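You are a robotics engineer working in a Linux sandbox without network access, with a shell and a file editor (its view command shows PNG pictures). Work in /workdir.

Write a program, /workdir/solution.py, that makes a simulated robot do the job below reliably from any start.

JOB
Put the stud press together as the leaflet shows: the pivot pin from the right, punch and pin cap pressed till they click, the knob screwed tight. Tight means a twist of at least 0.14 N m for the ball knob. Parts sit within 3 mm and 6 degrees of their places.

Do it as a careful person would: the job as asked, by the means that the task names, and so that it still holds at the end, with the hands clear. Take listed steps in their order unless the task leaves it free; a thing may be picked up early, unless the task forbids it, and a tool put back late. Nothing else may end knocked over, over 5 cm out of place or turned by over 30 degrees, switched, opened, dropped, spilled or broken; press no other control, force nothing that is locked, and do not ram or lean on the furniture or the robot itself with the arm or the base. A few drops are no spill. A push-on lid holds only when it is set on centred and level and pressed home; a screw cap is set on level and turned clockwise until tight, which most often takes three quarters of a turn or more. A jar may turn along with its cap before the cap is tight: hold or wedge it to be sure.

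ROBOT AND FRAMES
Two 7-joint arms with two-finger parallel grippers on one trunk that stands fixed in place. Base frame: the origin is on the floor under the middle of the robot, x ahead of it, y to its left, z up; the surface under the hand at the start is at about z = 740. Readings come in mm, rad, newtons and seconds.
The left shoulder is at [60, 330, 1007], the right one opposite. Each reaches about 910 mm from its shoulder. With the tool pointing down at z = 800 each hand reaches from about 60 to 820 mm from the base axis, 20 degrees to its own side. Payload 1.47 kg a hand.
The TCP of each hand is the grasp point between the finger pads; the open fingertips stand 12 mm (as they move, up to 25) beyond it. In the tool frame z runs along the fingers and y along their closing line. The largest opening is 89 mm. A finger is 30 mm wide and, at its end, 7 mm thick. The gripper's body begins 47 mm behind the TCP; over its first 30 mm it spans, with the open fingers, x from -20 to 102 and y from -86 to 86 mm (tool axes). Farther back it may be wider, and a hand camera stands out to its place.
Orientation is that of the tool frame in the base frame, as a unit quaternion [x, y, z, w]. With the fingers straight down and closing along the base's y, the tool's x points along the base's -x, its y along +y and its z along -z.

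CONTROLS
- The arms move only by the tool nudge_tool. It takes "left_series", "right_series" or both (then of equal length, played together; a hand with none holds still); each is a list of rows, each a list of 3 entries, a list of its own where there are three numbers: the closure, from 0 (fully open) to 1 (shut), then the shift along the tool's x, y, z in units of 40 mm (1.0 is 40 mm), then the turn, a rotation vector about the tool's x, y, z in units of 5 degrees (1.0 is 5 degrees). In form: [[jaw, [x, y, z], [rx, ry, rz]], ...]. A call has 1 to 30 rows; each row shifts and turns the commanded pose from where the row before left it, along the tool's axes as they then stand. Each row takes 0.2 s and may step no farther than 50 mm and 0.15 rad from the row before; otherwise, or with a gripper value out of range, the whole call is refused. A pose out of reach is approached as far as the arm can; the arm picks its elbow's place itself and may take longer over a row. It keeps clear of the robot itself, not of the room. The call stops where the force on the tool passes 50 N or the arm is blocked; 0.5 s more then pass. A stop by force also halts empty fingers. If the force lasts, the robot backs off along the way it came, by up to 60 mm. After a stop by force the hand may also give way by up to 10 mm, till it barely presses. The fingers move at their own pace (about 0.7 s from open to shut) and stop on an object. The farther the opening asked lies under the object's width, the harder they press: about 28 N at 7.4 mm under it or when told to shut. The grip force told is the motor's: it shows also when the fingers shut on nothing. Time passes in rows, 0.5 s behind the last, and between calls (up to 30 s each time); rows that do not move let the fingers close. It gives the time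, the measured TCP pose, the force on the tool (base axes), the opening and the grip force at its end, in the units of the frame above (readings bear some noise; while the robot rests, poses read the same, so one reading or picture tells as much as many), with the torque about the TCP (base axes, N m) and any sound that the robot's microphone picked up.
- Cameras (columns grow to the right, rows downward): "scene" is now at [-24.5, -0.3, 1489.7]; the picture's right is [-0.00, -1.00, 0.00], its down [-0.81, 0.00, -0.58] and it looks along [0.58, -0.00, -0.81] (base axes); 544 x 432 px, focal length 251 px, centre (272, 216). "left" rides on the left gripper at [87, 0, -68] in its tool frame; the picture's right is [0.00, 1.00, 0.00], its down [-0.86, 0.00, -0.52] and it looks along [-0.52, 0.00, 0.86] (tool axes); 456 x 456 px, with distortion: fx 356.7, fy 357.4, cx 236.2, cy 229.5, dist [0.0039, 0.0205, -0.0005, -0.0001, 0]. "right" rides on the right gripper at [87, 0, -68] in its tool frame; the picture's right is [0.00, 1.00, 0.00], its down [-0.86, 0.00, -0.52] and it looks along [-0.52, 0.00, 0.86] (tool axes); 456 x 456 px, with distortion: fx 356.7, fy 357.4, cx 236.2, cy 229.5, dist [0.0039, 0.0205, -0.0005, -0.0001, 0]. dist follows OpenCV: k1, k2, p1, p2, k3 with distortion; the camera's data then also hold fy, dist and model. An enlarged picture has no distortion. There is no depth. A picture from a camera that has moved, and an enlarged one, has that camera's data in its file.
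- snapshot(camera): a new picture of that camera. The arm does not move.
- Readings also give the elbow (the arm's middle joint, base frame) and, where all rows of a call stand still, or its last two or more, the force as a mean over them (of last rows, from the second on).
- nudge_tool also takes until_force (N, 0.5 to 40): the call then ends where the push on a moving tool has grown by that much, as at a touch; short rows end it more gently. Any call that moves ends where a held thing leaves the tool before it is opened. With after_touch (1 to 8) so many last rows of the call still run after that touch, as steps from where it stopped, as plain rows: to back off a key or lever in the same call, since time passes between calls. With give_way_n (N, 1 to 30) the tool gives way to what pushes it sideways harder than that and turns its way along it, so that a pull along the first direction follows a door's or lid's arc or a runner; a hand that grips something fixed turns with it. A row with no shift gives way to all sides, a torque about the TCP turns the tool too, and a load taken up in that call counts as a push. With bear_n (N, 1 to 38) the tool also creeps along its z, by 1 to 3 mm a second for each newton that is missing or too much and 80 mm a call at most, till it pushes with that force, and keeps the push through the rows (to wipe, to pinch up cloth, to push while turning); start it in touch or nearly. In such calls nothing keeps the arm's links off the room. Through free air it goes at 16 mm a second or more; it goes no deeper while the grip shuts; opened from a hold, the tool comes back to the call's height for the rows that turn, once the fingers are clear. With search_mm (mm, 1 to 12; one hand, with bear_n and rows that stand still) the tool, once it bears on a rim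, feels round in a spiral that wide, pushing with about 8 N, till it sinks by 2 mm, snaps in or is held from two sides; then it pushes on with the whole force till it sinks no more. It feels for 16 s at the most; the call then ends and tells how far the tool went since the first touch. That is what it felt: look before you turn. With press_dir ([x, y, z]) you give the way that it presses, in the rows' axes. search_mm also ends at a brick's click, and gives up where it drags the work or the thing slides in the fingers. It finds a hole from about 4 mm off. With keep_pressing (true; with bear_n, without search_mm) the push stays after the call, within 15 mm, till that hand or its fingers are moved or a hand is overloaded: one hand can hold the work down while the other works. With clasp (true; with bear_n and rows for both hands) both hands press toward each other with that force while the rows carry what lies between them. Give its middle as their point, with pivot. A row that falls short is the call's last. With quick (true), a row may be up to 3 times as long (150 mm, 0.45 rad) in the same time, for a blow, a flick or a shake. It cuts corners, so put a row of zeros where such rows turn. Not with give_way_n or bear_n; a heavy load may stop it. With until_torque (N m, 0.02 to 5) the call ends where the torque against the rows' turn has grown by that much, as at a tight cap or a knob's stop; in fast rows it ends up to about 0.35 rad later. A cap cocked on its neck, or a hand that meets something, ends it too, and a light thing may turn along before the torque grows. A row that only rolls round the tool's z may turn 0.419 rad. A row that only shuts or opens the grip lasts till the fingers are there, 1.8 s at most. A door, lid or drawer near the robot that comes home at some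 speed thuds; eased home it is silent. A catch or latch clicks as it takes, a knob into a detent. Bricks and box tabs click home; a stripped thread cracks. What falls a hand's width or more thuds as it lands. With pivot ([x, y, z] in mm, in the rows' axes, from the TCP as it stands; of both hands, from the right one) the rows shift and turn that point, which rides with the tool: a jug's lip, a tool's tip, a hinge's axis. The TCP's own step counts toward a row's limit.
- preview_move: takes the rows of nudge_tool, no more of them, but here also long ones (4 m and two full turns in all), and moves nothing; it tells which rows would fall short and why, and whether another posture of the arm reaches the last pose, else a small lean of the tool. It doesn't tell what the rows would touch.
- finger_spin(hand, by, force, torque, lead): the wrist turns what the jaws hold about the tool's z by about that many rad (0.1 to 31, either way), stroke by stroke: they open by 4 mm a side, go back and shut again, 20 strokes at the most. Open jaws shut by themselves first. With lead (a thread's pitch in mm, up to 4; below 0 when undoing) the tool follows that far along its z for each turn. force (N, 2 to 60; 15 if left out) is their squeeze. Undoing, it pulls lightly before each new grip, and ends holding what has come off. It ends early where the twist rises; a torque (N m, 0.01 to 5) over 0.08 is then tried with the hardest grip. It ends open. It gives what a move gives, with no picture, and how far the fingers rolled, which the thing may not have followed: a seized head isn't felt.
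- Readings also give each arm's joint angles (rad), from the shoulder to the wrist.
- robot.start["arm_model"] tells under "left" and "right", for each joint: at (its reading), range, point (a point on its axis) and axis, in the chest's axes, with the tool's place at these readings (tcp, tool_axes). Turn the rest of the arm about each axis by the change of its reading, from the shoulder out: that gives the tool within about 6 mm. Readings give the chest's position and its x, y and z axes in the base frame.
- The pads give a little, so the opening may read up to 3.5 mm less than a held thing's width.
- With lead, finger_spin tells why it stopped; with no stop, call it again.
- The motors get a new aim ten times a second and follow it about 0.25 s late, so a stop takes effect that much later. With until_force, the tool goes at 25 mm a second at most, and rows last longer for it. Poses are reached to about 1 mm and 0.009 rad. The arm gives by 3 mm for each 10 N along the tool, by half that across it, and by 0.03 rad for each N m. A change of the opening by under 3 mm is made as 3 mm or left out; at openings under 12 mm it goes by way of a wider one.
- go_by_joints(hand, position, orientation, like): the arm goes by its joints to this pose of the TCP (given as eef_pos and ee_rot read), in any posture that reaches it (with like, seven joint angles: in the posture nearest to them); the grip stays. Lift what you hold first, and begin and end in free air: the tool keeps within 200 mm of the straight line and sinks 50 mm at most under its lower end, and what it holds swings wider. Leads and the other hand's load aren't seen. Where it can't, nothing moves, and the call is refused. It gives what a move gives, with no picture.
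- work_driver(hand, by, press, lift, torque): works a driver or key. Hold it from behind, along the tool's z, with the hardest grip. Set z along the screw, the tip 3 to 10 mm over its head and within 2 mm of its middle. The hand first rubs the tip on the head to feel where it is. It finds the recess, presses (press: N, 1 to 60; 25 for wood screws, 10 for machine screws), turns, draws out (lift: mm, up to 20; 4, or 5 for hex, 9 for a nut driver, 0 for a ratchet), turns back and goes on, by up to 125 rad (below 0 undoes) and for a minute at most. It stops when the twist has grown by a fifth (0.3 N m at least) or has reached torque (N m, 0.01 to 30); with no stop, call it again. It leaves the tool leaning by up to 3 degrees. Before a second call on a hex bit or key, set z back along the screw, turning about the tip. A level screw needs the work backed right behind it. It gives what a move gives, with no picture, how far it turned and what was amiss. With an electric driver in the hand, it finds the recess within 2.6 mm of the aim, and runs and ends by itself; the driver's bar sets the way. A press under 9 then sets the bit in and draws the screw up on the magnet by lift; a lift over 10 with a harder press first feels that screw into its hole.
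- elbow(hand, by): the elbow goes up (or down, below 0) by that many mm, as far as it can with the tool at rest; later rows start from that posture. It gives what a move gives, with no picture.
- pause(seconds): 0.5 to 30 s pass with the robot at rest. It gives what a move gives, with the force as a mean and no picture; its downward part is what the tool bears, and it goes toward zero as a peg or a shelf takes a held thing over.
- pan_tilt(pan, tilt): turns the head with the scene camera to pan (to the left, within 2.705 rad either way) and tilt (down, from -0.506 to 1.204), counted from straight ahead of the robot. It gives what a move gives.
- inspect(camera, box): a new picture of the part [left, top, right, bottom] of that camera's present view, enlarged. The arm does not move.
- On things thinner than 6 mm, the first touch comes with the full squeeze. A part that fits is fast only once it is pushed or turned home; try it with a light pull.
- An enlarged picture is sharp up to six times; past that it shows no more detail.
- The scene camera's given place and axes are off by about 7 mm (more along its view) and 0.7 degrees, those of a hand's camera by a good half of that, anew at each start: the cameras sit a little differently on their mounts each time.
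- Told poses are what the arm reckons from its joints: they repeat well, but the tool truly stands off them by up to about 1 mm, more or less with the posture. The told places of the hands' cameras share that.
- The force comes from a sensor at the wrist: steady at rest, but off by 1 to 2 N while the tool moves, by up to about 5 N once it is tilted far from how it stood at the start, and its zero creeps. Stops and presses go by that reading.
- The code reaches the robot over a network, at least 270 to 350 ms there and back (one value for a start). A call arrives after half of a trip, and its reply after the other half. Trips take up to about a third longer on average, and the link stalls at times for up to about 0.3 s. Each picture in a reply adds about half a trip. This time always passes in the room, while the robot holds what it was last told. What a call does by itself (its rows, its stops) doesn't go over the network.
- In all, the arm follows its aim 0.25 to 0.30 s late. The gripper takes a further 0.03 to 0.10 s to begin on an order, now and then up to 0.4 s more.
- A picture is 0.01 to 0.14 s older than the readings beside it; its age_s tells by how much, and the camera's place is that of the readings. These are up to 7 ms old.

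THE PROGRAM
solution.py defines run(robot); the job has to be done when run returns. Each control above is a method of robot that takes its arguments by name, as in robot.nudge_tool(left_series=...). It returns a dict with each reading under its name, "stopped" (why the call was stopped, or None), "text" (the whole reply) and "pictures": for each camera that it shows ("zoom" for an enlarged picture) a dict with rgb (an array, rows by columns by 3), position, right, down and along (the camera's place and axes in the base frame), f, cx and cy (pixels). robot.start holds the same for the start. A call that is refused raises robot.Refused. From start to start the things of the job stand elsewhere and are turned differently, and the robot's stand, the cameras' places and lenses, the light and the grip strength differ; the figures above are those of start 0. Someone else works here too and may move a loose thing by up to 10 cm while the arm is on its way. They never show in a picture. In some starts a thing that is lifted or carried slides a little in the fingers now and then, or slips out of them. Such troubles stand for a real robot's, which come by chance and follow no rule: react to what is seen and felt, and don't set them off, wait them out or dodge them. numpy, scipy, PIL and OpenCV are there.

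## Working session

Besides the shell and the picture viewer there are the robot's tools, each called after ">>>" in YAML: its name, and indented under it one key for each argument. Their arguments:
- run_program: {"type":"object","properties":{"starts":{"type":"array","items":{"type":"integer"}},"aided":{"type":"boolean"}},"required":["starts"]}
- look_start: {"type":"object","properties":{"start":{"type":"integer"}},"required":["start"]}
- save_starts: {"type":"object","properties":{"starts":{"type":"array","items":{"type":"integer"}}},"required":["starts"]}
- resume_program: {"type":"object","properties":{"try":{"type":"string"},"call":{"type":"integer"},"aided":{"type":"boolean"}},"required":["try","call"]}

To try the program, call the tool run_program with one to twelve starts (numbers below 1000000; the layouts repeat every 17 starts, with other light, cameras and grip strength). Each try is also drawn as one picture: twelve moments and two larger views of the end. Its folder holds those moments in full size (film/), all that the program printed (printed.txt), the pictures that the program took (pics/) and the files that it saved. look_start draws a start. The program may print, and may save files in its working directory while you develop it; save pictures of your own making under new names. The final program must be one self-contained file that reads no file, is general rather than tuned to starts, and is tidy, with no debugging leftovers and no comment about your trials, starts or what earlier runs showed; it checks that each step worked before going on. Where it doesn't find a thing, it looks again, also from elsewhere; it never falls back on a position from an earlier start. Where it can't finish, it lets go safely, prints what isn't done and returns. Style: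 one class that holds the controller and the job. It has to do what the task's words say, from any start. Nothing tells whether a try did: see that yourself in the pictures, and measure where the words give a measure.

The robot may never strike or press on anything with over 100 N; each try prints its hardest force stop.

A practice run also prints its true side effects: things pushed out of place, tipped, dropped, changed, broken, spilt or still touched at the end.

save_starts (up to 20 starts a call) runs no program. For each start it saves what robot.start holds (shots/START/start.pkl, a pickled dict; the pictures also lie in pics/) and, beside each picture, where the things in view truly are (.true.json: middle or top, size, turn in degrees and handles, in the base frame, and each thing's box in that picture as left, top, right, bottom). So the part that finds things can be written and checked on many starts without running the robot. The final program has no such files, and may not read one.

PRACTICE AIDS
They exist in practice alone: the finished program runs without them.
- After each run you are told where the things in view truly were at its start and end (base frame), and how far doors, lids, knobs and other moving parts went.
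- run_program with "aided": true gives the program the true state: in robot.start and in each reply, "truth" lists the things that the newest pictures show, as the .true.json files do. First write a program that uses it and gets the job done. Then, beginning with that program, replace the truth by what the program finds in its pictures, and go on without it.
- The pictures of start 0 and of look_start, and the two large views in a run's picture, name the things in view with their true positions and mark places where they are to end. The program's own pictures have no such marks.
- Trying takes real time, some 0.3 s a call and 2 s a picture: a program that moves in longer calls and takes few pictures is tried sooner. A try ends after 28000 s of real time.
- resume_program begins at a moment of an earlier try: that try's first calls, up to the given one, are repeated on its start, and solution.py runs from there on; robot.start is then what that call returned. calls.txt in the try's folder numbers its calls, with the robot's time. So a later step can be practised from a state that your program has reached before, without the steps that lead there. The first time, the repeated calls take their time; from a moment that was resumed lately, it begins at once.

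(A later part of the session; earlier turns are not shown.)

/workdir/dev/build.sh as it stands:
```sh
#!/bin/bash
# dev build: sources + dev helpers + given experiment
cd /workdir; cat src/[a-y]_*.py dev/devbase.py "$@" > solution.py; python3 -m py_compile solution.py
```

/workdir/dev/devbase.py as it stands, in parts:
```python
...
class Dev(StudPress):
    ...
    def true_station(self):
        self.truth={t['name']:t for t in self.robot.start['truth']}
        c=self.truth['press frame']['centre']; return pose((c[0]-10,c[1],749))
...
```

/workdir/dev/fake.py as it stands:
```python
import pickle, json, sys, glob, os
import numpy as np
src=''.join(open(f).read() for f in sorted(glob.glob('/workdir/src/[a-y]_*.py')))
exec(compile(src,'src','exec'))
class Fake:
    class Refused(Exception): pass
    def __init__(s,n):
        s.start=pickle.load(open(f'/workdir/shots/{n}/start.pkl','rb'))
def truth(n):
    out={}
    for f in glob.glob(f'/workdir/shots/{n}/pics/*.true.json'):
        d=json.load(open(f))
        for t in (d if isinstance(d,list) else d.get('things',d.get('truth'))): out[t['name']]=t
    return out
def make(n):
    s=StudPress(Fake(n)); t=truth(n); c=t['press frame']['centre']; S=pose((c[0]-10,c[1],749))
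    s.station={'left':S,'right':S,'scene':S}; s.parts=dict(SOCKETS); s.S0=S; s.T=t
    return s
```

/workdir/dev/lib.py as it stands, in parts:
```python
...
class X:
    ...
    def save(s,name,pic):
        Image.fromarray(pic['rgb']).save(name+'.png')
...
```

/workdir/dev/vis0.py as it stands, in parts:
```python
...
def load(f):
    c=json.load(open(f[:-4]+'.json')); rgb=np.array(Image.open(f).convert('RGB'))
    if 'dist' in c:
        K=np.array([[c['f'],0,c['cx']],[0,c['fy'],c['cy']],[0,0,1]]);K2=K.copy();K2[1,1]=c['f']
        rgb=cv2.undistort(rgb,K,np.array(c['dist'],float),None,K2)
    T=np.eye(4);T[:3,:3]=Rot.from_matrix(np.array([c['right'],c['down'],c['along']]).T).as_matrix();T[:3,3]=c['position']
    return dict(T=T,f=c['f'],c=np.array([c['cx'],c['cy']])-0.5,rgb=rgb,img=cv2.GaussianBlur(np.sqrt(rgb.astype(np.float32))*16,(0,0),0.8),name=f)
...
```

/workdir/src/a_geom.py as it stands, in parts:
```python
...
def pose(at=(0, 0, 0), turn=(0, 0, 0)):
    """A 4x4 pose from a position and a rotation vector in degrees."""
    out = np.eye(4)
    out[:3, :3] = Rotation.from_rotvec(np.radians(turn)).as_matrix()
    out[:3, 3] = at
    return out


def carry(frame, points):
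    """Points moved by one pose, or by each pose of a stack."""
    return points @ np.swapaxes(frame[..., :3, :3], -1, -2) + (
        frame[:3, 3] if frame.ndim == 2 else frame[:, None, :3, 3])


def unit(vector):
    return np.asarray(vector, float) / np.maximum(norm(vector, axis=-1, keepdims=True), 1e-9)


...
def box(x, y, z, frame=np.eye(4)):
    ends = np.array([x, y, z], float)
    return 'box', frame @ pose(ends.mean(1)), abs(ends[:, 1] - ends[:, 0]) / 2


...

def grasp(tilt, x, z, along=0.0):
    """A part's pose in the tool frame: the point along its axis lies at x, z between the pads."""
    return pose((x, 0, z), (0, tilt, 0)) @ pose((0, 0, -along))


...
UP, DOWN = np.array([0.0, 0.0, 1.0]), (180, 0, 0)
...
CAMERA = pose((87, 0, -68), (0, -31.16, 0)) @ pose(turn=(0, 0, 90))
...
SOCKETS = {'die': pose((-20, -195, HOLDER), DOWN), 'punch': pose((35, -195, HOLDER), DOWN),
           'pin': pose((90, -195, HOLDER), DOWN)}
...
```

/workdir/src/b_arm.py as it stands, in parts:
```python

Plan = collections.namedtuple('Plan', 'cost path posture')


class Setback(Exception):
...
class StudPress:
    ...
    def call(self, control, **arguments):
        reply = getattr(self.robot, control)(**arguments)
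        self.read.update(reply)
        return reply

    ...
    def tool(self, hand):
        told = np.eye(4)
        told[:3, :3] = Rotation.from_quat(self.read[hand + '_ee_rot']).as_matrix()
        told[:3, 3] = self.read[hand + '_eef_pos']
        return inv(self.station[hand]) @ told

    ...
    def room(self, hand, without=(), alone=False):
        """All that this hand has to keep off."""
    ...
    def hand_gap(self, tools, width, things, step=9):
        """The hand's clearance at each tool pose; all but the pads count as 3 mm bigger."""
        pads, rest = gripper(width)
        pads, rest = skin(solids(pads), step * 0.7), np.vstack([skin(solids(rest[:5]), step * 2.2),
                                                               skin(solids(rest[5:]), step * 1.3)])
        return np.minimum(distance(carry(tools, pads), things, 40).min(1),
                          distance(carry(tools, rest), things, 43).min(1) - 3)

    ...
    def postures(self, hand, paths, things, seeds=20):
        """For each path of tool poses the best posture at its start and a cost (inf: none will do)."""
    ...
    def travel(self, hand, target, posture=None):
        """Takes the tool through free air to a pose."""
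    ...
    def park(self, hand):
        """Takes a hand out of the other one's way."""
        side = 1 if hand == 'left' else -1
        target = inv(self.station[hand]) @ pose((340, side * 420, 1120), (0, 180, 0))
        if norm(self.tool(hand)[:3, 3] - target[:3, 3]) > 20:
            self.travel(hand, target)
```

View /tmp/m.png

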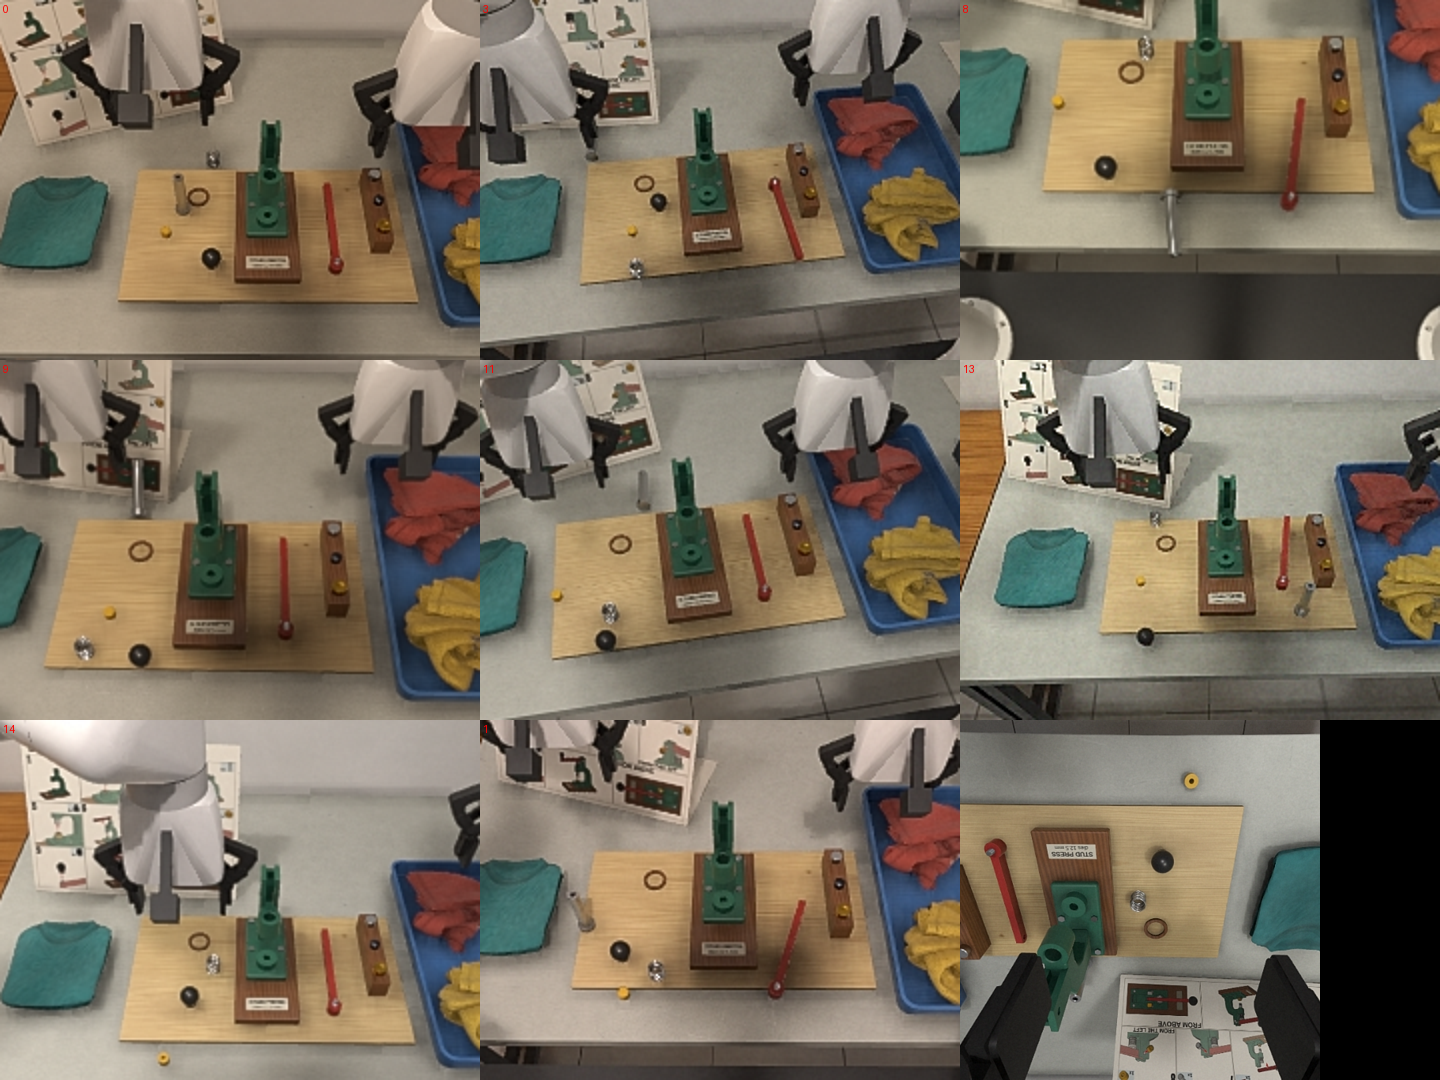

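```bash
cd /workdir && cat > src/c_eye.py <<'EOF'

    # ------------------------------------------------------------ pictures

    def eye(self, view):
        """The pose of the camera that took a picture."""
        return inv(self.station[view.camera]) @ view.told @ self.mount[view.camera]

    def told_pose(self, picture):
        told = pose(picture['position'])
        told[:3, :3] = Rotation.from_matrix(np.c_[picture['right'], picture['down'], picture['along']]).as_matrix()
        return told

    def look(self, camera, point=None, radius=None):
        """A picture without distortion, enlarged round a point if one is given."""
        plain = self.robot.start['pictures'][camera]
        size = np.array(plain['rgb'].shape[1::-1])
        middle, half = size / 2, size / 2
        if point is not None:
            eye = inv(self.station[camera]) @ self.told_pose(plain) if camera == 'scene' else self.tool(camera) @ CAMERA
            x, y, z = carry(inv(eye @ self.mount[camera]), np.array(point, float))
            half = np.clip(plain['f'] * radius / max(z, 1) * size / size.min(), size / 12, size / 2)
            middle = np.clip(np.array([x, y]) * plain['f'] / max(z, 1) + [plain['cx'], plain['cy']], half, size - half)
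        corners = np.clip(np.round([middle - half, middle + half]), 0, size).astype(int).ravel().tolist()
        picture = self.call('inspect', camera=camera, box=corners)['pictures']['zoom']
        return View(camera, self.told_pose(picture), picture['f'], np.array([picture['cx'], picture['cy']]) - 0.5,
                    np.array(picture['rgb']), dict(self.read), {})
EOF
python3 - <<'EOF'
p='/workdir/src/b_arm.py'; s=open(p).read()
s=s.replace("""Plan = collections.namedtuple('Plan', 'cost path posture')
""","""Plan = collections.namedtuple('Plan', 'cost path posture')
View = collections.namedtuple('View', 'camera told f centre rgb read cache')
""")
open(p,'w').write(s)
EOF
cat >> src/a_geom.py <<'EOF'


def lookout(eye, target, behind):
    """The tool pose that puts the hand's camera at eye, facing target, with the fingers on one side."""
    along = unit(np.subtract(target, eye))
    right = unit(np.cross(behind, along))
    camera = pose(eye)
    camera[:3, :3] = np.c_[right, np.cross(along, right), along]
    return camera @ inv(CAMERA)
EOF
cat > dev/e3.py <<'EOF'
def outlooks(side):
    return [lookout((-120,side*150,420),(40,side*110,0),(-1,0,0)),
            lookout((60,side*170,420),(-70,side*120,0),(1,0,0)),
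            lookout((-20,side*230,300),(10,0,140),(0,0,-1)),
            lookout((-190,side*70,330),(10,0,130),(0,0,-1))]
def run(robot):
    s=Dev(robot); S=s.S0=s.true_station()
    s.station={'left':S,'right':S,'scene':S}
    s.parts=dict(SOCKETS); s.leaflet=[box((170,480),(60,520),(-9,270)),box((-250,250),(-300,300),(-9,100))]
    s.park('left'); s.park('right')
    V=[s.look('scene'),s.look('scene',(0,0,0),330)]+[s.look('scene',(x,y,0),170) for x in(-100,120) for y in (-140,160)]
    for h,side in (('right',-1),('left',1)):
        for k,T in enumerate(outlooks(side)):
            s.travel(h,T); V.append(s.look(h) if k<2 else s.look(h,(10,0,130),130))
        s.park(h)
    st={k:v for k,v in robot.start.items()}
    _pickle.dump((st,[tuple(v._replace(read={k:x for k,x in v.read.items() if k not in('pictures','truth','arm_model')})) for v in V],s.truth),open('views.pkl','wb'))
EOF
cat > /tmp/t1.py <<'EOF'
exec(open('/workdir/dev/fake.py').read()); exec(open('/workdir/dev/e3.py').read())
np.set_printoptions(precision=2,suppress=True,linewidth=160)
for n in (4,0,5):
  s=make(n); s.leaflet=[box((170,480),(60,520),(-9,270)),box((-250,250),(-300,300),(-9,100))]
  for h,side in (('right',-1),('left',1)):
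    for T in outlooks(side):
        c,q=s.postures(h,[[T]],s.room(h,alone=True),60)[0]
        print(n,h,T[:3,3],T[:3,2],T[:3,0],round(c,2),q,s.hand_gap(T[None],89,s.room(h,alone=True)))
EOF
python3 /tmp/t1.py | head -12
```

```text
4 right [-120.12 -139.53  310.08] [ 0.79  0.06 -0.61] [ 0.62 -0.07  0.78] 1.06 [ 1.9  -0.93 -0.41  2.67 -1.24  1.5   1.9 ] [40.]
4 right [  67.21 -156.97  310.59] [-0.75  0.08 -0.66] [-0.67 -0.09  0.74] inf None [40.]
4 right [ -11.9  -167.87  209.08] [ 0.13  0.99 -0.06] [0.01 0.06 1.  ] 1.19 [ 1.54 -1.03 -1.51  2.7   1.06  0.55 -2.43] [40.]
4 right [-144.6   -54.11  230.61] [ 0.92  0.32 -0.21] [0.2  0.07 0.98] 2.45 [ 2.   -0.46 -0.47  2.85 -1.81  1.34  2.39] [40.]
4 left [-120.12  139.53  310.08] [ 0.79 -0.06 -0.61] [0.62 0.07 0.78] 0.91 [ 0.99 -0.74  0.25  2.65  2.32 -0.95 -1.47] [40.]
4 left [ 67.21 156.97 310.59] [-0.75 -0.08 -0.66] [-0.67  0.09  0.74] 1.57 [-0.39  0.92  1.17  0.92 -0.24  2.37 -2.47] [40.]
4 left [-11.9  167.87 209.08] [ 0.13 -0.99 -0.06] [ 0.01 -0.06  1.  ] 0.74 [ 1.21 -0.85 -1.6   2.62  0.78  0.99 -2.29] [40.]
4 left [-144.6    54.11  230.61] [ 0.92 -0.32 -0.21] [ 0.2  -0.07  0.98] inf None [40.]
0 right [-120.12 -139.53  310.08] [ 0.79  0.06 -0.61] [ 0.62 -0.07  0.78] 0.64 [ 1.   -0.58  0.13  2.58  2.17 -0.88 -1.41] [40.]
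0 right [  67.21 -156.97  310.59] [-0.75  0.08 -0.66] [-0.67 -0.09  0.74] inf None [40.]
0 right [ -11.9  -167.87  209.08] [ 0.13  0.99 -0.06] [0.01 0.06 1.  ] 0.69 [ 1.43 -1.05 -1.65  2.51  0.66  0.8  -2.16] [40.]
0 right [-144.6   -54.11  230.61] [ 0.92  0.32 -0.21] [0.2  0.07 0.98] 3.33 [ 0.03 -1.35  1.54  2.86  2.75  0.02 -1.28] [40.]
```

```bash
cd /workdir && python3 - <<'EOF'
p='/workdir/src/a_geom.py'; s=open(p).read()
s=s[:s.index("\n\ndef lookout")]
s=s.replace('''def grasp(tilt''','''def pointing(at, along, camera):
    """A tool pose from the fingers' direction and the side on which the camera is to ride."""
    out, across = pose(at), unit(np.cross(along, camera))
    out[:3, :3] = np.c_[np.cross(across, unit(along)), across, unit(along)]
    return out


def grasp(tilt''')
open(p,'w').write(s)
p='/workdir/dev/e3.py'; s=open(p).read()
s='''def outlooks(side):
    return [pointing((-30,side*150,340),(-0.25,0,-1),(-1,0,0)),
            pointing((10,side*150,340),(0.25,0,-1),(1,0,0)),
            pointing((-10,side*70,290),(0,-side*0.2,-1),(0,side,0)),
            pointing((0,side*150,225),(0.1,-side,-0.15),UP)]
'''+s[s.index("def run"):]
open(p,'w').write(s)
EOF
python3 /tmp/t1.py | cut -d' ' -f1,2,3- | sed 's/\[[^]]*\] \[[^]]*\] \[[^]]*\]//' ; dev/build.sh dev/e3.py
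```

```text
4 right  0.21 [ 2.23 -0.59 -1.27  1.72 -0.35  1.74 -2.13] [40.]
4 right  0.38 [ 0.53 -0.29  0.1   2.05 -0.12  1.18  0.67] [40.]
4 right  0.56 [ 0.71 -0.12 -0.04  2.    0.16  1.14  2.19] [40.]
4 right  0.61 [ 1.56 -0.73 -1.4   2.62  1.23  0.7  -2.41] [40.]
4 left  0.06 [ 1.78 -0.68 -1.04  1.88 -0.39  1.81 -2.3 ] [40.]
4 left  0.37 [ 0.74 -0.52 -0.29  2.22 -0.27  1.21  0.54] [40.]
4 left  0.55 [ 0.86 -0.36 -0.38  2.2   0.05  1.18  2.05] [40.]
4 left  0.45 [ 1.21 -0.56 -1.48  2.57  0.98  1.13 -2.34] [40.]
0 right  0.16 [ 1.99 -0.54 -1.3   1.7  -0.36  1.78 -2.41] [40.]
0 right  0.36 [ 0.6  -0.32 -0.2   2.07 -0.17  1.16  0.45] [40.]
0 right  0.53 [ 0.75 -0.15 -0.31  2.02  0.14  1.18  1.96] [40.]
0 right  0.43 [ 1.49 -0.79 -1.6   2.44  0.85  0.9  -2.21] [40.]
0 left  0.28 [ 2.39 -0.71 -1.38  1.57 -0.49  1.83 -2.14] [40.]
0 left  0.37 [ 0.33 -0.19  0.19  1.96 -0.09  1.16  0.55] [40.]
0 left  0.55 [ 0.73 -0.02 -0.16  1.89  0.18  1.17  2.08] [40.]
0 left  0.45 [ 0.38  0.07 -0.42  2.43  1.55  1.44 -2.48] [40.]
5 right  0.32 [-0.36  0.45  1.12  1.33 -0.24  1.79 -2.42] [40.]
5 right  0.37 [ 0.92 -0.01 -0.4   1.77 -0.14  1.17  0.56] [40.]
5 right  0.54 [ 1.09  0.19 -0.59  1.67  0.3   1.23  1.99] [40.]
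5 right  0.31 [ 1.01  0.38 -1.07  2.26  1.75  1.67 -2.42] [40.]
5 left  0.21 [ 2.25 -0.77 -1.39  1.49 -0.59  1.93 -2.34] [40.]
5 left  0.34 [ 0.67 -0.18 -0.36  1.94 -0.15  1.14  0.36] [40.]
5 left  0.52 [ 0.94 -0.02 -0.6   1.87  0.19  1.22  1.85] [40.]
5 left  0.36 [-0.84  0.29  0.6   2.2   1.25  1.43 -2.42] [40.]
```

>>> run_program:
  starts: [20,25,26,28,31,17]
  aided: true

```text
start 20: the program ran to its end; ended at 63 s after 38 calls; force stops 0; side effects: none; picture: runs/016_start20/film.png
truly, at the start (base frame, mm): cup die middle [450.0, -235.0, 791.0], turned -90.0 degrees; return spring middle [347.0, 101.0, 762.0], turned -147.0 degrees; press ram middle [673.0, 196.0, 752.0], turned 105.0 degrees; press lever middle [425.0, -187.0, 765.0], turned 95.0 degrees; pivot pin middle [560.0, -235.0, 777.0], turned 90.0 degrees; stud punch middle [505.0, -235.0, 792.0], turned -90.0 degrees; pin cap middle [430.0, 110.0, 756.0], turned 60.0 degrees; ball knob middle [483.0, 56.0, 768.0], turned -88.0 degrees; press frame middle [480.0, -40.0, 857.0], turned -90.0 degrees; press board middle [475.0, -40.0, 765.0], turned -90.0 degrees; yellow t-shirt middle [410.0, -427.0, 766.0], its own corners (two of the hem, then the upper outer ends) [[466.0, -382.0, 760.0], [464.0, -414.0, 745.0], [407.0, -399.0, 745.0], [464.0, -531.0, 745.0]], the middle of its top edge [376.0, -443.0, 748.0], 23% lying open; folded teal t-shirt middle [485.0, 336.0, 770.0], turned -89.0 degrees; shirt tray middle [520.0, -435.0, 760.0], turned -90.0 degrees; folded teal t-shirt middle [491.0, 342.0, 750.0], turned -91.0 degrees; red t-shirt middle [636.0, -427.0, 767.0], its own corners (two of the hem, then the upper outer ends) [[725.0, -408.0, 746.0],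 [654.0, -349.0, 759.0], [580.0, -340.0, 755.0], [671.0, -529.0, 745.0]], the middle of its top edge [528.0, -395.0, 758.0], 24% lying open
truly, at the end (base frame, mm): cup die middle [450.0, -235.0, 791.0], turned -90.0 degrees; return spring middle [347.0, 101.0, 762.0], turned -147.0 degrees; press ram middle [673.0, 196.0, 752.0], turned 105.0 degrees; press lever middle [425.0, -187.0, 765.0], turned 95.0 degrees; pivot pin middle [560.0, -235.0, 777.0], turned 90.0 degrees; stud punch middle [505.0, -235.0, 792.0], turned -90.0 degrees; pin cap middle [430.0, 110.0, 756.0], turned 60.0 degrees; ball knob middle [483.0, 56.0, 768.0], turned -88.0 degrees; yellow t-shirt middle [410.0, -427.0, 766.0], its own corners (two of the hem, then the upper outer ends) [[466.0, -382.0, 760.0], [464.0, -414.0, 745.0], [407.0, -399.0, 745.0], [464.0, -531.0, 745.0]], the middle of its top edge [376.0, -443.0, 748.0], 23% lying open; folded teal t-shirt middle [485.0, 336.0, 770.0], turned -89.0 degrees; folded teal t-shirt middle [491.0, 342.0, 750.0], turned -91.0 degrees; shirt tray middle [520.0, -435.0, 760.0], turned -90.0 degrees

start 25: the program ran to its end; ended at 64 s after 38 calls; force stops 0; side effects: none; picture: runs/016_start25/film.png
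truly, at the start (base frame, mm): cup die middle [400.0, -185.0, 791.0], turned -90.0 degrees; return spring middle [534.0, 112.0, 762.0], turned -76.0 degrees; press ram middle [233.0, 60.0, 751.0], turned 114.0 degrees; press lever middle [345.0, -120.0, 765.0], turned -99.0 degrees; pivot pin middle [510.0, -185.0, 777.0], turned 90.0 degrees; stud punch middle [455.0, -185.0, 792.0], turned -90.0 degrees; pin cap middle [434.0, 246.0, 756.0], turned 65.0 degrees; ball knob middle [313.0, 158.0, 768.0], turned 165.0 degrees; press frame middle [430.0, 10.0, 857.0], turned -90.0 degrees; folded teal t-shirt middle [435.0, 386.0, 770.0], turned -89.0 degrees; folded teal t-shirt middle [441.0, 391.0, 750.0], turned -91.0 degrees; press board middle [425.0, 10.0, 765.0], turned -90.0 degrees; stud press leaflet middle [734.0, 284.0, 873.0], turned -106.0 degrees; yellow t-shirt middle [360.0, -377.0, 766.0], its own corners (two of the hem, then the upper outer ends) [[416.0, -332.0, 760.0], [413.0, -364.0, 745.0], [357.0, -349.0, 745.0], [414.0, -481.0, 745.0]], the middle of its top edge [326.0, -393.0, 748.0], 23% lying open; shirt tray middle [470.0, -385.0, 760.0], turned -90.0 degrees
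truly, at the end (base frame, mm): cup die middle [400.0, -185.0, 791.0], turned -90.0 degrees; return spring middle [534.0, 112.0, 762.0], turned -76.0 degrees; press ram middle [233.0, 60.0, 751.0], turned 114.0 degrees; press lever middle [345.0, -120.0, 765.0], turned -99.0 degrees; pivot pin middle [510.0, -185.0, 777.0], turned 90.0 degrees; stud punch middle [455.0, -185.0, 792.0], turned -90.0 degrees; pin cap middle [434.0, 246.0, 756.0], turned 65.0 degrees; ball knob middle [313.0, 158.0, 768.0], turned 165.0 degrees; yellow t-shirt middle [360.0, -377.0, 766.0], its own corners (two of the hem, then the upper outer ends) [[416.0, -332.0, 760.0], [413.0, -364.0, 745.0], [357.0, -349.0, 745.0], [414.0, -481.0, 745.0]], the middle of its top edge [326.0, -393.0, 748.0], 23% lying open; folded teal t-shirt middle [435.0, 386.0, 770.0], turned -89.0 degrees; folded teal t-shirt middle [441.0, 391.0, 750.0], turned -91.0 degrees; shirt tray middle [470.0, -385.0, 760.0], turned -90.0 degrees; address label middle [533.0, -635.0, 815.0], turned -90.0 degrees; red t-shirt middle [585.0, -378.0, 767.0], its own corners (two of the hem, then the upper outer ends) [[674.0, -358.0, 746.0], [604.0, -299.0, 759.0], [530.0, -290.0, 755.0], [620.0, -479.0, 745.0]], the middle of its top edge [478.0, -345.0, 758.0], 24% lying open
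truly, parts that move: brown mailer left inner wall turns from 90 (shut) to 0 (open) degrees: 0 at the start, 0 to 0 on the way, 0 at the end; brown mailer left wall top turns from 90 (shut) to 0 (open) degrees: 0 at the start, 0 to 0 on the way, 0 at the end

start 26: the program ran to its end; ended at 59 s after 38 calls; force stops 0; side effects: none; picture: runs/016_start26/film.png
truly, at the start (base frame, mm): cup die middle [400.0, -135.0, 791.0], turned -90.0 degrees; return spring middle [309.0, 245.0, 762.0], turned -35.0 degrees; press ram middle [612.0, 200.0, 782.0], turned 156.0 degrees; press lever middle [427.0, -55.0, 765.0], turned -90.0 degrees; pivot pin middle [510.0, -135.0, 777.0], turned 90.0 degrees; stud punch middle [455.0, -135.0, 792.0], turned -90.0 degrees; pin cap middle [373.0, 218.0, 756.0], turned 91.0 degrees; ball knob middle [296.0, 159.0, 768.0], turned 26.0 degrees; press frame middle [430.0, 60.0, 857.0], turned -90.0 degrees; press board middle [425.0, 60.0, 765.0], turned -90.0 degrees; folded teal t-shirt middle [435.0, 436.0, 770.0], turned -89.0 degrees; folded teal t-shirt middle [441.0, 442.0, 750.0], turned -91.0 degrees; yellow t-shirt middle [360.0, -327.0, 766.0], its own corners (two of the hem, then the upper outer ends) [[416.0, -282.0, 760.0], [414.0, -314.0, 745.0], [357.0, -299.0, 745.0], [414.0, -431.0, 745.0]], the middle of its top edge [326.0, -343.0, 748.0], 23% lying open; stud press leaflet middle [737.0, 344.0, 873.0], turned -99.0 degrees; shirt tray middle [470.0, -335.0, 760.0], turned -90.0 degrees; red t-shirt middle [585.0, -327.0, 767.0], its own corners (two of the hem, then the upper outer ends) [[675.0, -308.0, 746.0], [604.0, -249.0, 759.0], [530.0, -240.0, 755.0], [621.0, -429.0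, 745.0]], the middle of its top edge [478.0, -295.0, 758.0], 24% lying open
truly, at the end (base frame, mm): cup die middle [400.0, -135.0, 791.0], turned -90.0 degrees; return spring middle [309.0, 245.0, 762.0], turned -35.0 degrees; press ram middle [612.0, 200.0, 782.0], turned 156.0 degrees; press lever middle [427.0, -55.0, 765.0], turned -90.0 degrees; pivot pin middle [510.0, -135.0, 777.0], turned 90.0 degrees; stud punch middle [455.0, -135.0, 792.0], turned -90.0 degrees; pin cap middle [373.0, 218.0, 756.0], turned 91.0 degrees; ball knob middle [296.0, 159.0, 768.0], turned 26.0 degrees; folded teal t-shirt middle [435.0, 436.0, 770.0], turned -89.0 degrees; yellow t-shirt middle [360.0, -327.0, 766.0], its own corners (two of the hem, then the upper outer ends) [[416.0, -282.0, 760.0], [414.0, -314.0, 745.0], [357.0, -299.0, 745.0], [414.0, -431.0, 745.0]], the middle of its top edge [326.0, -343.0, 748.0], 23% lying open; folded teal t-shirt middle [441.0, 442.0, 750.0], turned -91.0 degrees; address label middle [533.0, -585.0, 815.0], turned -90.0 degrees; shirt tray middle [470.0, -335.0, 760.0], turned -90.0 degrees; brown mailer left inner wall middle [365.0, -631.0, 741.0], turned to 0.0 degrees (shut 90.0, open 0.0); red t-shirt middle [585.0, -327.0, 767.0], its own corners (two of the hem, then the upper outer ends) [[675.0, -308.0, 746.0], [604.0, -249.0, 759.0], [530.0, -240.0, 755.0], [621.0, -429.0, 745.0]], the middle of its top edge [478.0, -295.0, 758.0], 24% lying open; label feeder middle [576.0, -585.0, 777.0], turned -90.0 degrees
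truly, parts that move: brown mailer left inner wall turns from 90 (shut) to 0 (open) degrees: 0 at the start, 0 to 0 on the way, 0 at the end

start 28: the program ran to its end; ended at 61 s after 38 calls; force stops 0; side effects: none; picture: runs/016_start28/film.png
truly, at the start (base frame, mm): cup die middle [450.0, -235.0, 791.0], turned -90.0 degrees; return spring middle [396.0, 107.0, 762.0], turned -112.0 degrees; press ram middle [675.0, 33.0, 752.0], turned 90.0 degrees; press lever middle [476.0, -155.0, 765.0], turned -90.0 degrees; pivot pin middle [560.0, -235.0, 777.0], turned 90.0 degrees; stud punch middle [505.0, -235.0, 792.0], turned -90.0 degrees; pin cap middle [448.0, 197.0, 756.0], turned -180.0 degrees; ball knob middle [342.0, 114.0, 768.0], turned -85.0 degrees; press frame middle [480.0, -40.0, 857.0], turned -90.0 degrees; folded teal t-shirt middle [485.0, 336.0, 770.0], turned -89.0 degrees; press board middle [475.0, -40.0, 765.0], turned -90.0 degrees; folded teal t-shirt middle [491.0, 341.0, 750.0], turned -91.0 degrees; yellow t-shirt middle [410.0, -427.0, 766.0], its own corners (two of the hem, then the upper outer ends) [[466.0, -382.0, 760.0], [463.0, -414.0, 745.0], [407.0, -399.0, 745.0], [464.0, -531.0, 745.0]], the middle of its top edge [376.0, -443.0, 748.0], 23% lying open
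truly, at the end (base frame, mm): cup die middle [450.0, -235.0, 791.0], turned -90.0 degrees; return spring middle [396.0, 107.0, 762.0], turned -112.0 degrees; press ram middle [675.0, 33.0, 752.0], turned 90.0 degrees; press lever middle [476.0, -155.0, 765.0], turned -90.0 degrees; pivot pin middle [560.0, -235.0, 777.0], turned 90.0 degrees; stud punch middle [505.0, -235.0, 792.0], turned -90.0 degrees; pin cap middle [448.0, 197.0, 756.0], turned -180.0 degrees; ball knob middle [342.0, 114.0, 768.0], turned -85.0 degrees; yellow t-shirt middle [410.0, -427.0, 766.0], its own corners (two of the hem, then the upper outer ends) [[466.0, -382.0, 760.0], [463.0, -414.0, 745.0], [407.0, -399.0, 745.0], [464.0, -531.0, 745.0]], the middle of its top edge [376.0, -443.0, 748.0], 23% lying open; folded teal t-shirt middle [485.0, 336.0, 770.0], turned -89.0 degrees; folded teal t-shirt middle [491.0, 341.0, 750.0], turned -91.0 degrees; shirt tray middle [520.0, -435.0, 760.0], turned -90.0 degrees

start 31: the program ran to its end; ended at 72 s after 42 calls; force stops 0; side effects: none; picture: runs/016_start31/film.png
truly, at the start (base frame, mm): cup die middle [500.0, -235.0, 791.0], turned -90.0 degrees; return spring middle [532.0, 55.0, 762.0], turned -90.0 degrees; press ram middle [680.0, -50.0, 788.0], turned -31.0 degrees; press lever middle [527.0, -155.0, 765.0], turned -90.0 degrees; pivot pin middle [610.0, -235.0, 777.0], turned 90.0 degrees; stud punch middle [555.0, -235.0, 792.0], turned -90.0 degrees; pin cap middle [352.0, 127.0, 747.0], turned 54.0 degrees; ball knob middle [459.0, 92.0, 768.0], turned 16.0 degrees; press frame middle [530.0, -40.0, 857.0], turned -90.0 degrees; folded teal t-shirt middle [535.0, 336.0, 770.0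], turned -89.0 degrees; press board middle [525.0, -40.0, 765.0], turned -90.0 degrees; yellow t-shirt middle [460.0, -427.0, 766.0], its own corners (two of the hem, then the upper outer ends) [[516.0, -382.0, 760.0], [514.0, -414.0, 745.0], [457.0, -399.0, 745.0], [514.0, -531.0, 745.0]], the middle of its top edge [426.0, -443.0, 748.0], 23% lying open; folded teal t-shirt middle [541.0, 342.0, 750.0], turned -91.0 degrees; shirt tray middle [570.0, -435.0, 760.0], turned -90.0 degrees; stud press leaflet middle [821.0, 223.0, 873.0], turned -93.0 degrees
truly, at the end (base frame, mm): cup die middle [500.0, -235.0, 791.0], turned -90.0 degrees; return spring middle [532.0, 55.0, 762.0], turned -90.0 degrees; press ram middle [680.0, -50.0, 788.0], turned -31.0 degrees; press lever middle [527.0, -155.0, 765.0], turned -90.0 degrees; pivot pin middle [610.0, -235.0, 777.0], turned 90.0 degrees; stud punch middle [555.0, -235.0, 792.0], turned -90.0 degrees; pin cap middle [352.0, 127.0, 747.0], turned 54.0 degrees; ball knob middle [459.0, 92.0, 768.0], turned 16.0 degrees; yellow t-shirt middle [460.0, -427.0, 766.0], its own corners (two of the hem, then the upper outer ends) [[516.0, -382.0, 760.0], [514.0, -414.0, 745.0], [457.0, -399.0, 745.0], [514.0, -531.0, 745.0]], the middle of its top edge [426.0, -443.0, 748.0], 23% lying open; folded teal t-shirt middle [535.0, 336.0, 770.0], turned -89.0 degrees; folded teal t-shirt middle [541.0, 342.0, 750.0], turned -91.0 degrees; shirt tray middle [570.0, -435.0, 760.0], turned -90.0 degrees

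start 17: the program ran to its end; ended at 61 s after 38 calls; force stops 0; side effects: none; picture: runs/016_start17/film.png
truly, at the start (base frame, mm): cup die middle [450.0, -235.0, 791.0], turned -90.0 degrees; return spring middle [640.0, 61.0, 752.0], turned -87.0 degrees; press ram middle [516.0, 111.0, 797.0], turned -79.0 degrees; press lever middle [477.0, -155.0, 765.0], turned -90.0 degrees; pivot pin middle [560.0, -235.0, 777.0], turned 90.0 degrees; stud punch middle [505.0, -235.0, 792.0], turned -90.0 degrees; pin cap middle [463.0, 137.0, 756.0], turned -43.0 degrees; ball knob middle [403.0, 54.0, 768.0], turned -170.0 degrees; press frame middle [480.0, -40.0, 857.0], turned -90.0 degrees; folded teal t-shirt middle [485.0, 336.0, 770.0], turned -89.0 degrees; yellow t-shirt middle [410.0, -427.0, 766.0], its own corners (two of the hem, then the upper outer ends) [[466.0, -382.0, 760.0], [464.0, -414.0, 745.0], [407.0, -399.0, 745.0], [464.0, -531.0, 745.0]], the middle of its top edge [376.0, -443.0, 748.0], 23% lying open; press board middle [475.0, -40.0, 765.0], turned -90.0 degrees; folded teal t-shirt middle [491.0, 342.0, 750.0], turned -91.0 degrees; shirt tray middle [520.0, -435.0, 760.0], turned -90.0 degrees; red t-shirt middle [636.0, -427.0, 767.0], its own corners (two of the hem, then the upper outer ends) [[725.0, -408.0, 746.0], [654.0, -349.0, 759.0], [580.0, -340.0, 755.0], [671.0, -529.0, 745.0]], the middle of its top edge [528.0, -395.0, 758.0], 24% lying open
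truly, at the end (base frame, mm): cup die middle [450.0, -235.0, 791.0], turned -90.0 degrees; return spring middle [640.0, 61.0, 752.0], turned -87.0 degrees; press ram middle [516.0, 111.0, 797.0], turned -79.0 degrees; press lever middle [477.0, -155.0, 765.0], turned -90.0 degrees; pivot pin middle [560.0, -235.0, 777.0], turned 90.0 degrees; stud punch middle [505.0, -235.0, 792.0], turned -90.0 degrees; pin cap middle [463.0, 137.0, 756.0], turned -43.0 degrees; ball knob middle [403.0, 54.0, 768.0], turned -170.0 degrees; yellow t-shirt middle [410.0, -427.0, 766.0], its own corners (two of the hem, then the upper outer ends) [[466.0, -382.0, 760.0], [464.0, -414.0, 745.0], [407.0, -399.0, 745.0], [464.0, -531.0, 745.0]], the middle of its top edge [376.0, -443.0, 748.0], 23% lying open; folded teal t-shirt middle [485.0, 336.0, 770.0], turned -89.0 degrees; folded teal t-shirt middle [491.0, 342.0, 750.0], turned -91.0 degrees; shirt tray middle [520.0, -435.0, 760.0], turned -90.0 degrees
```

```bash
cd /workdir
python3 - <<'EOF'
import pickle
from PIL import Image
st,V,T=pickle.load(open('runs/016_start26/views.pkl','rb'))
M=Image.new('RGB',(456*3,456*3))
for k,i in enumerate((1,5,10,11,12,13,6,7,9)):
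    M.paste(Image.fromarray(V[i][4]).crop((44,0,500,456)) if i<6 else Image.fromarray(V[i][4]),(456*(k%3),456*(k//3)))
M.save('/tmp/m.png')
for n in (17,20,25,26,28,31):
    T=pickle.load(open(f'runs/016_start{n}/views.pkl','rb'))[2]; print(n,{k:T['stud press leaflet'][k] for k in ('centre','yaw','tilt','size')} if 'stud press leaflet' in T else None)
EOF
```

```text
17 {'centre': [836.0, 254.0, 873.0], 'yaw': -71.0, 'tilt': 0, 'size': [420.0, 193.0, 265.0]}
20 {'centre': [826.0, 255.0, 873.0], 'yaw': -92.0, 'tilt': 0, 'size': [420.0, 193.0, 265.0]}
25 {'centre': [734.0, 284.0, 873.0], 'yaw': -106.0, 'tilt': 0, 'size': [420.0, 193.0, 265.0]}
26 {'centre': [737.0, 344.0, 873.0], 'yaw': -99.0, 'tilt': 0, 'size': [420.0, 193.0, 265.0]}
28 {'centre': [830.0, 215.0, 873.0], 'yaw': -76.0, 'tilt': 0, 'size': [420.0, 193.0, 265.0]}
31 {'centre': [821.0, 223.0, 873.0], 'yaw': -93.0, 'tilt': 0, 'size': [420.0, 193.0, 265.0]}
```

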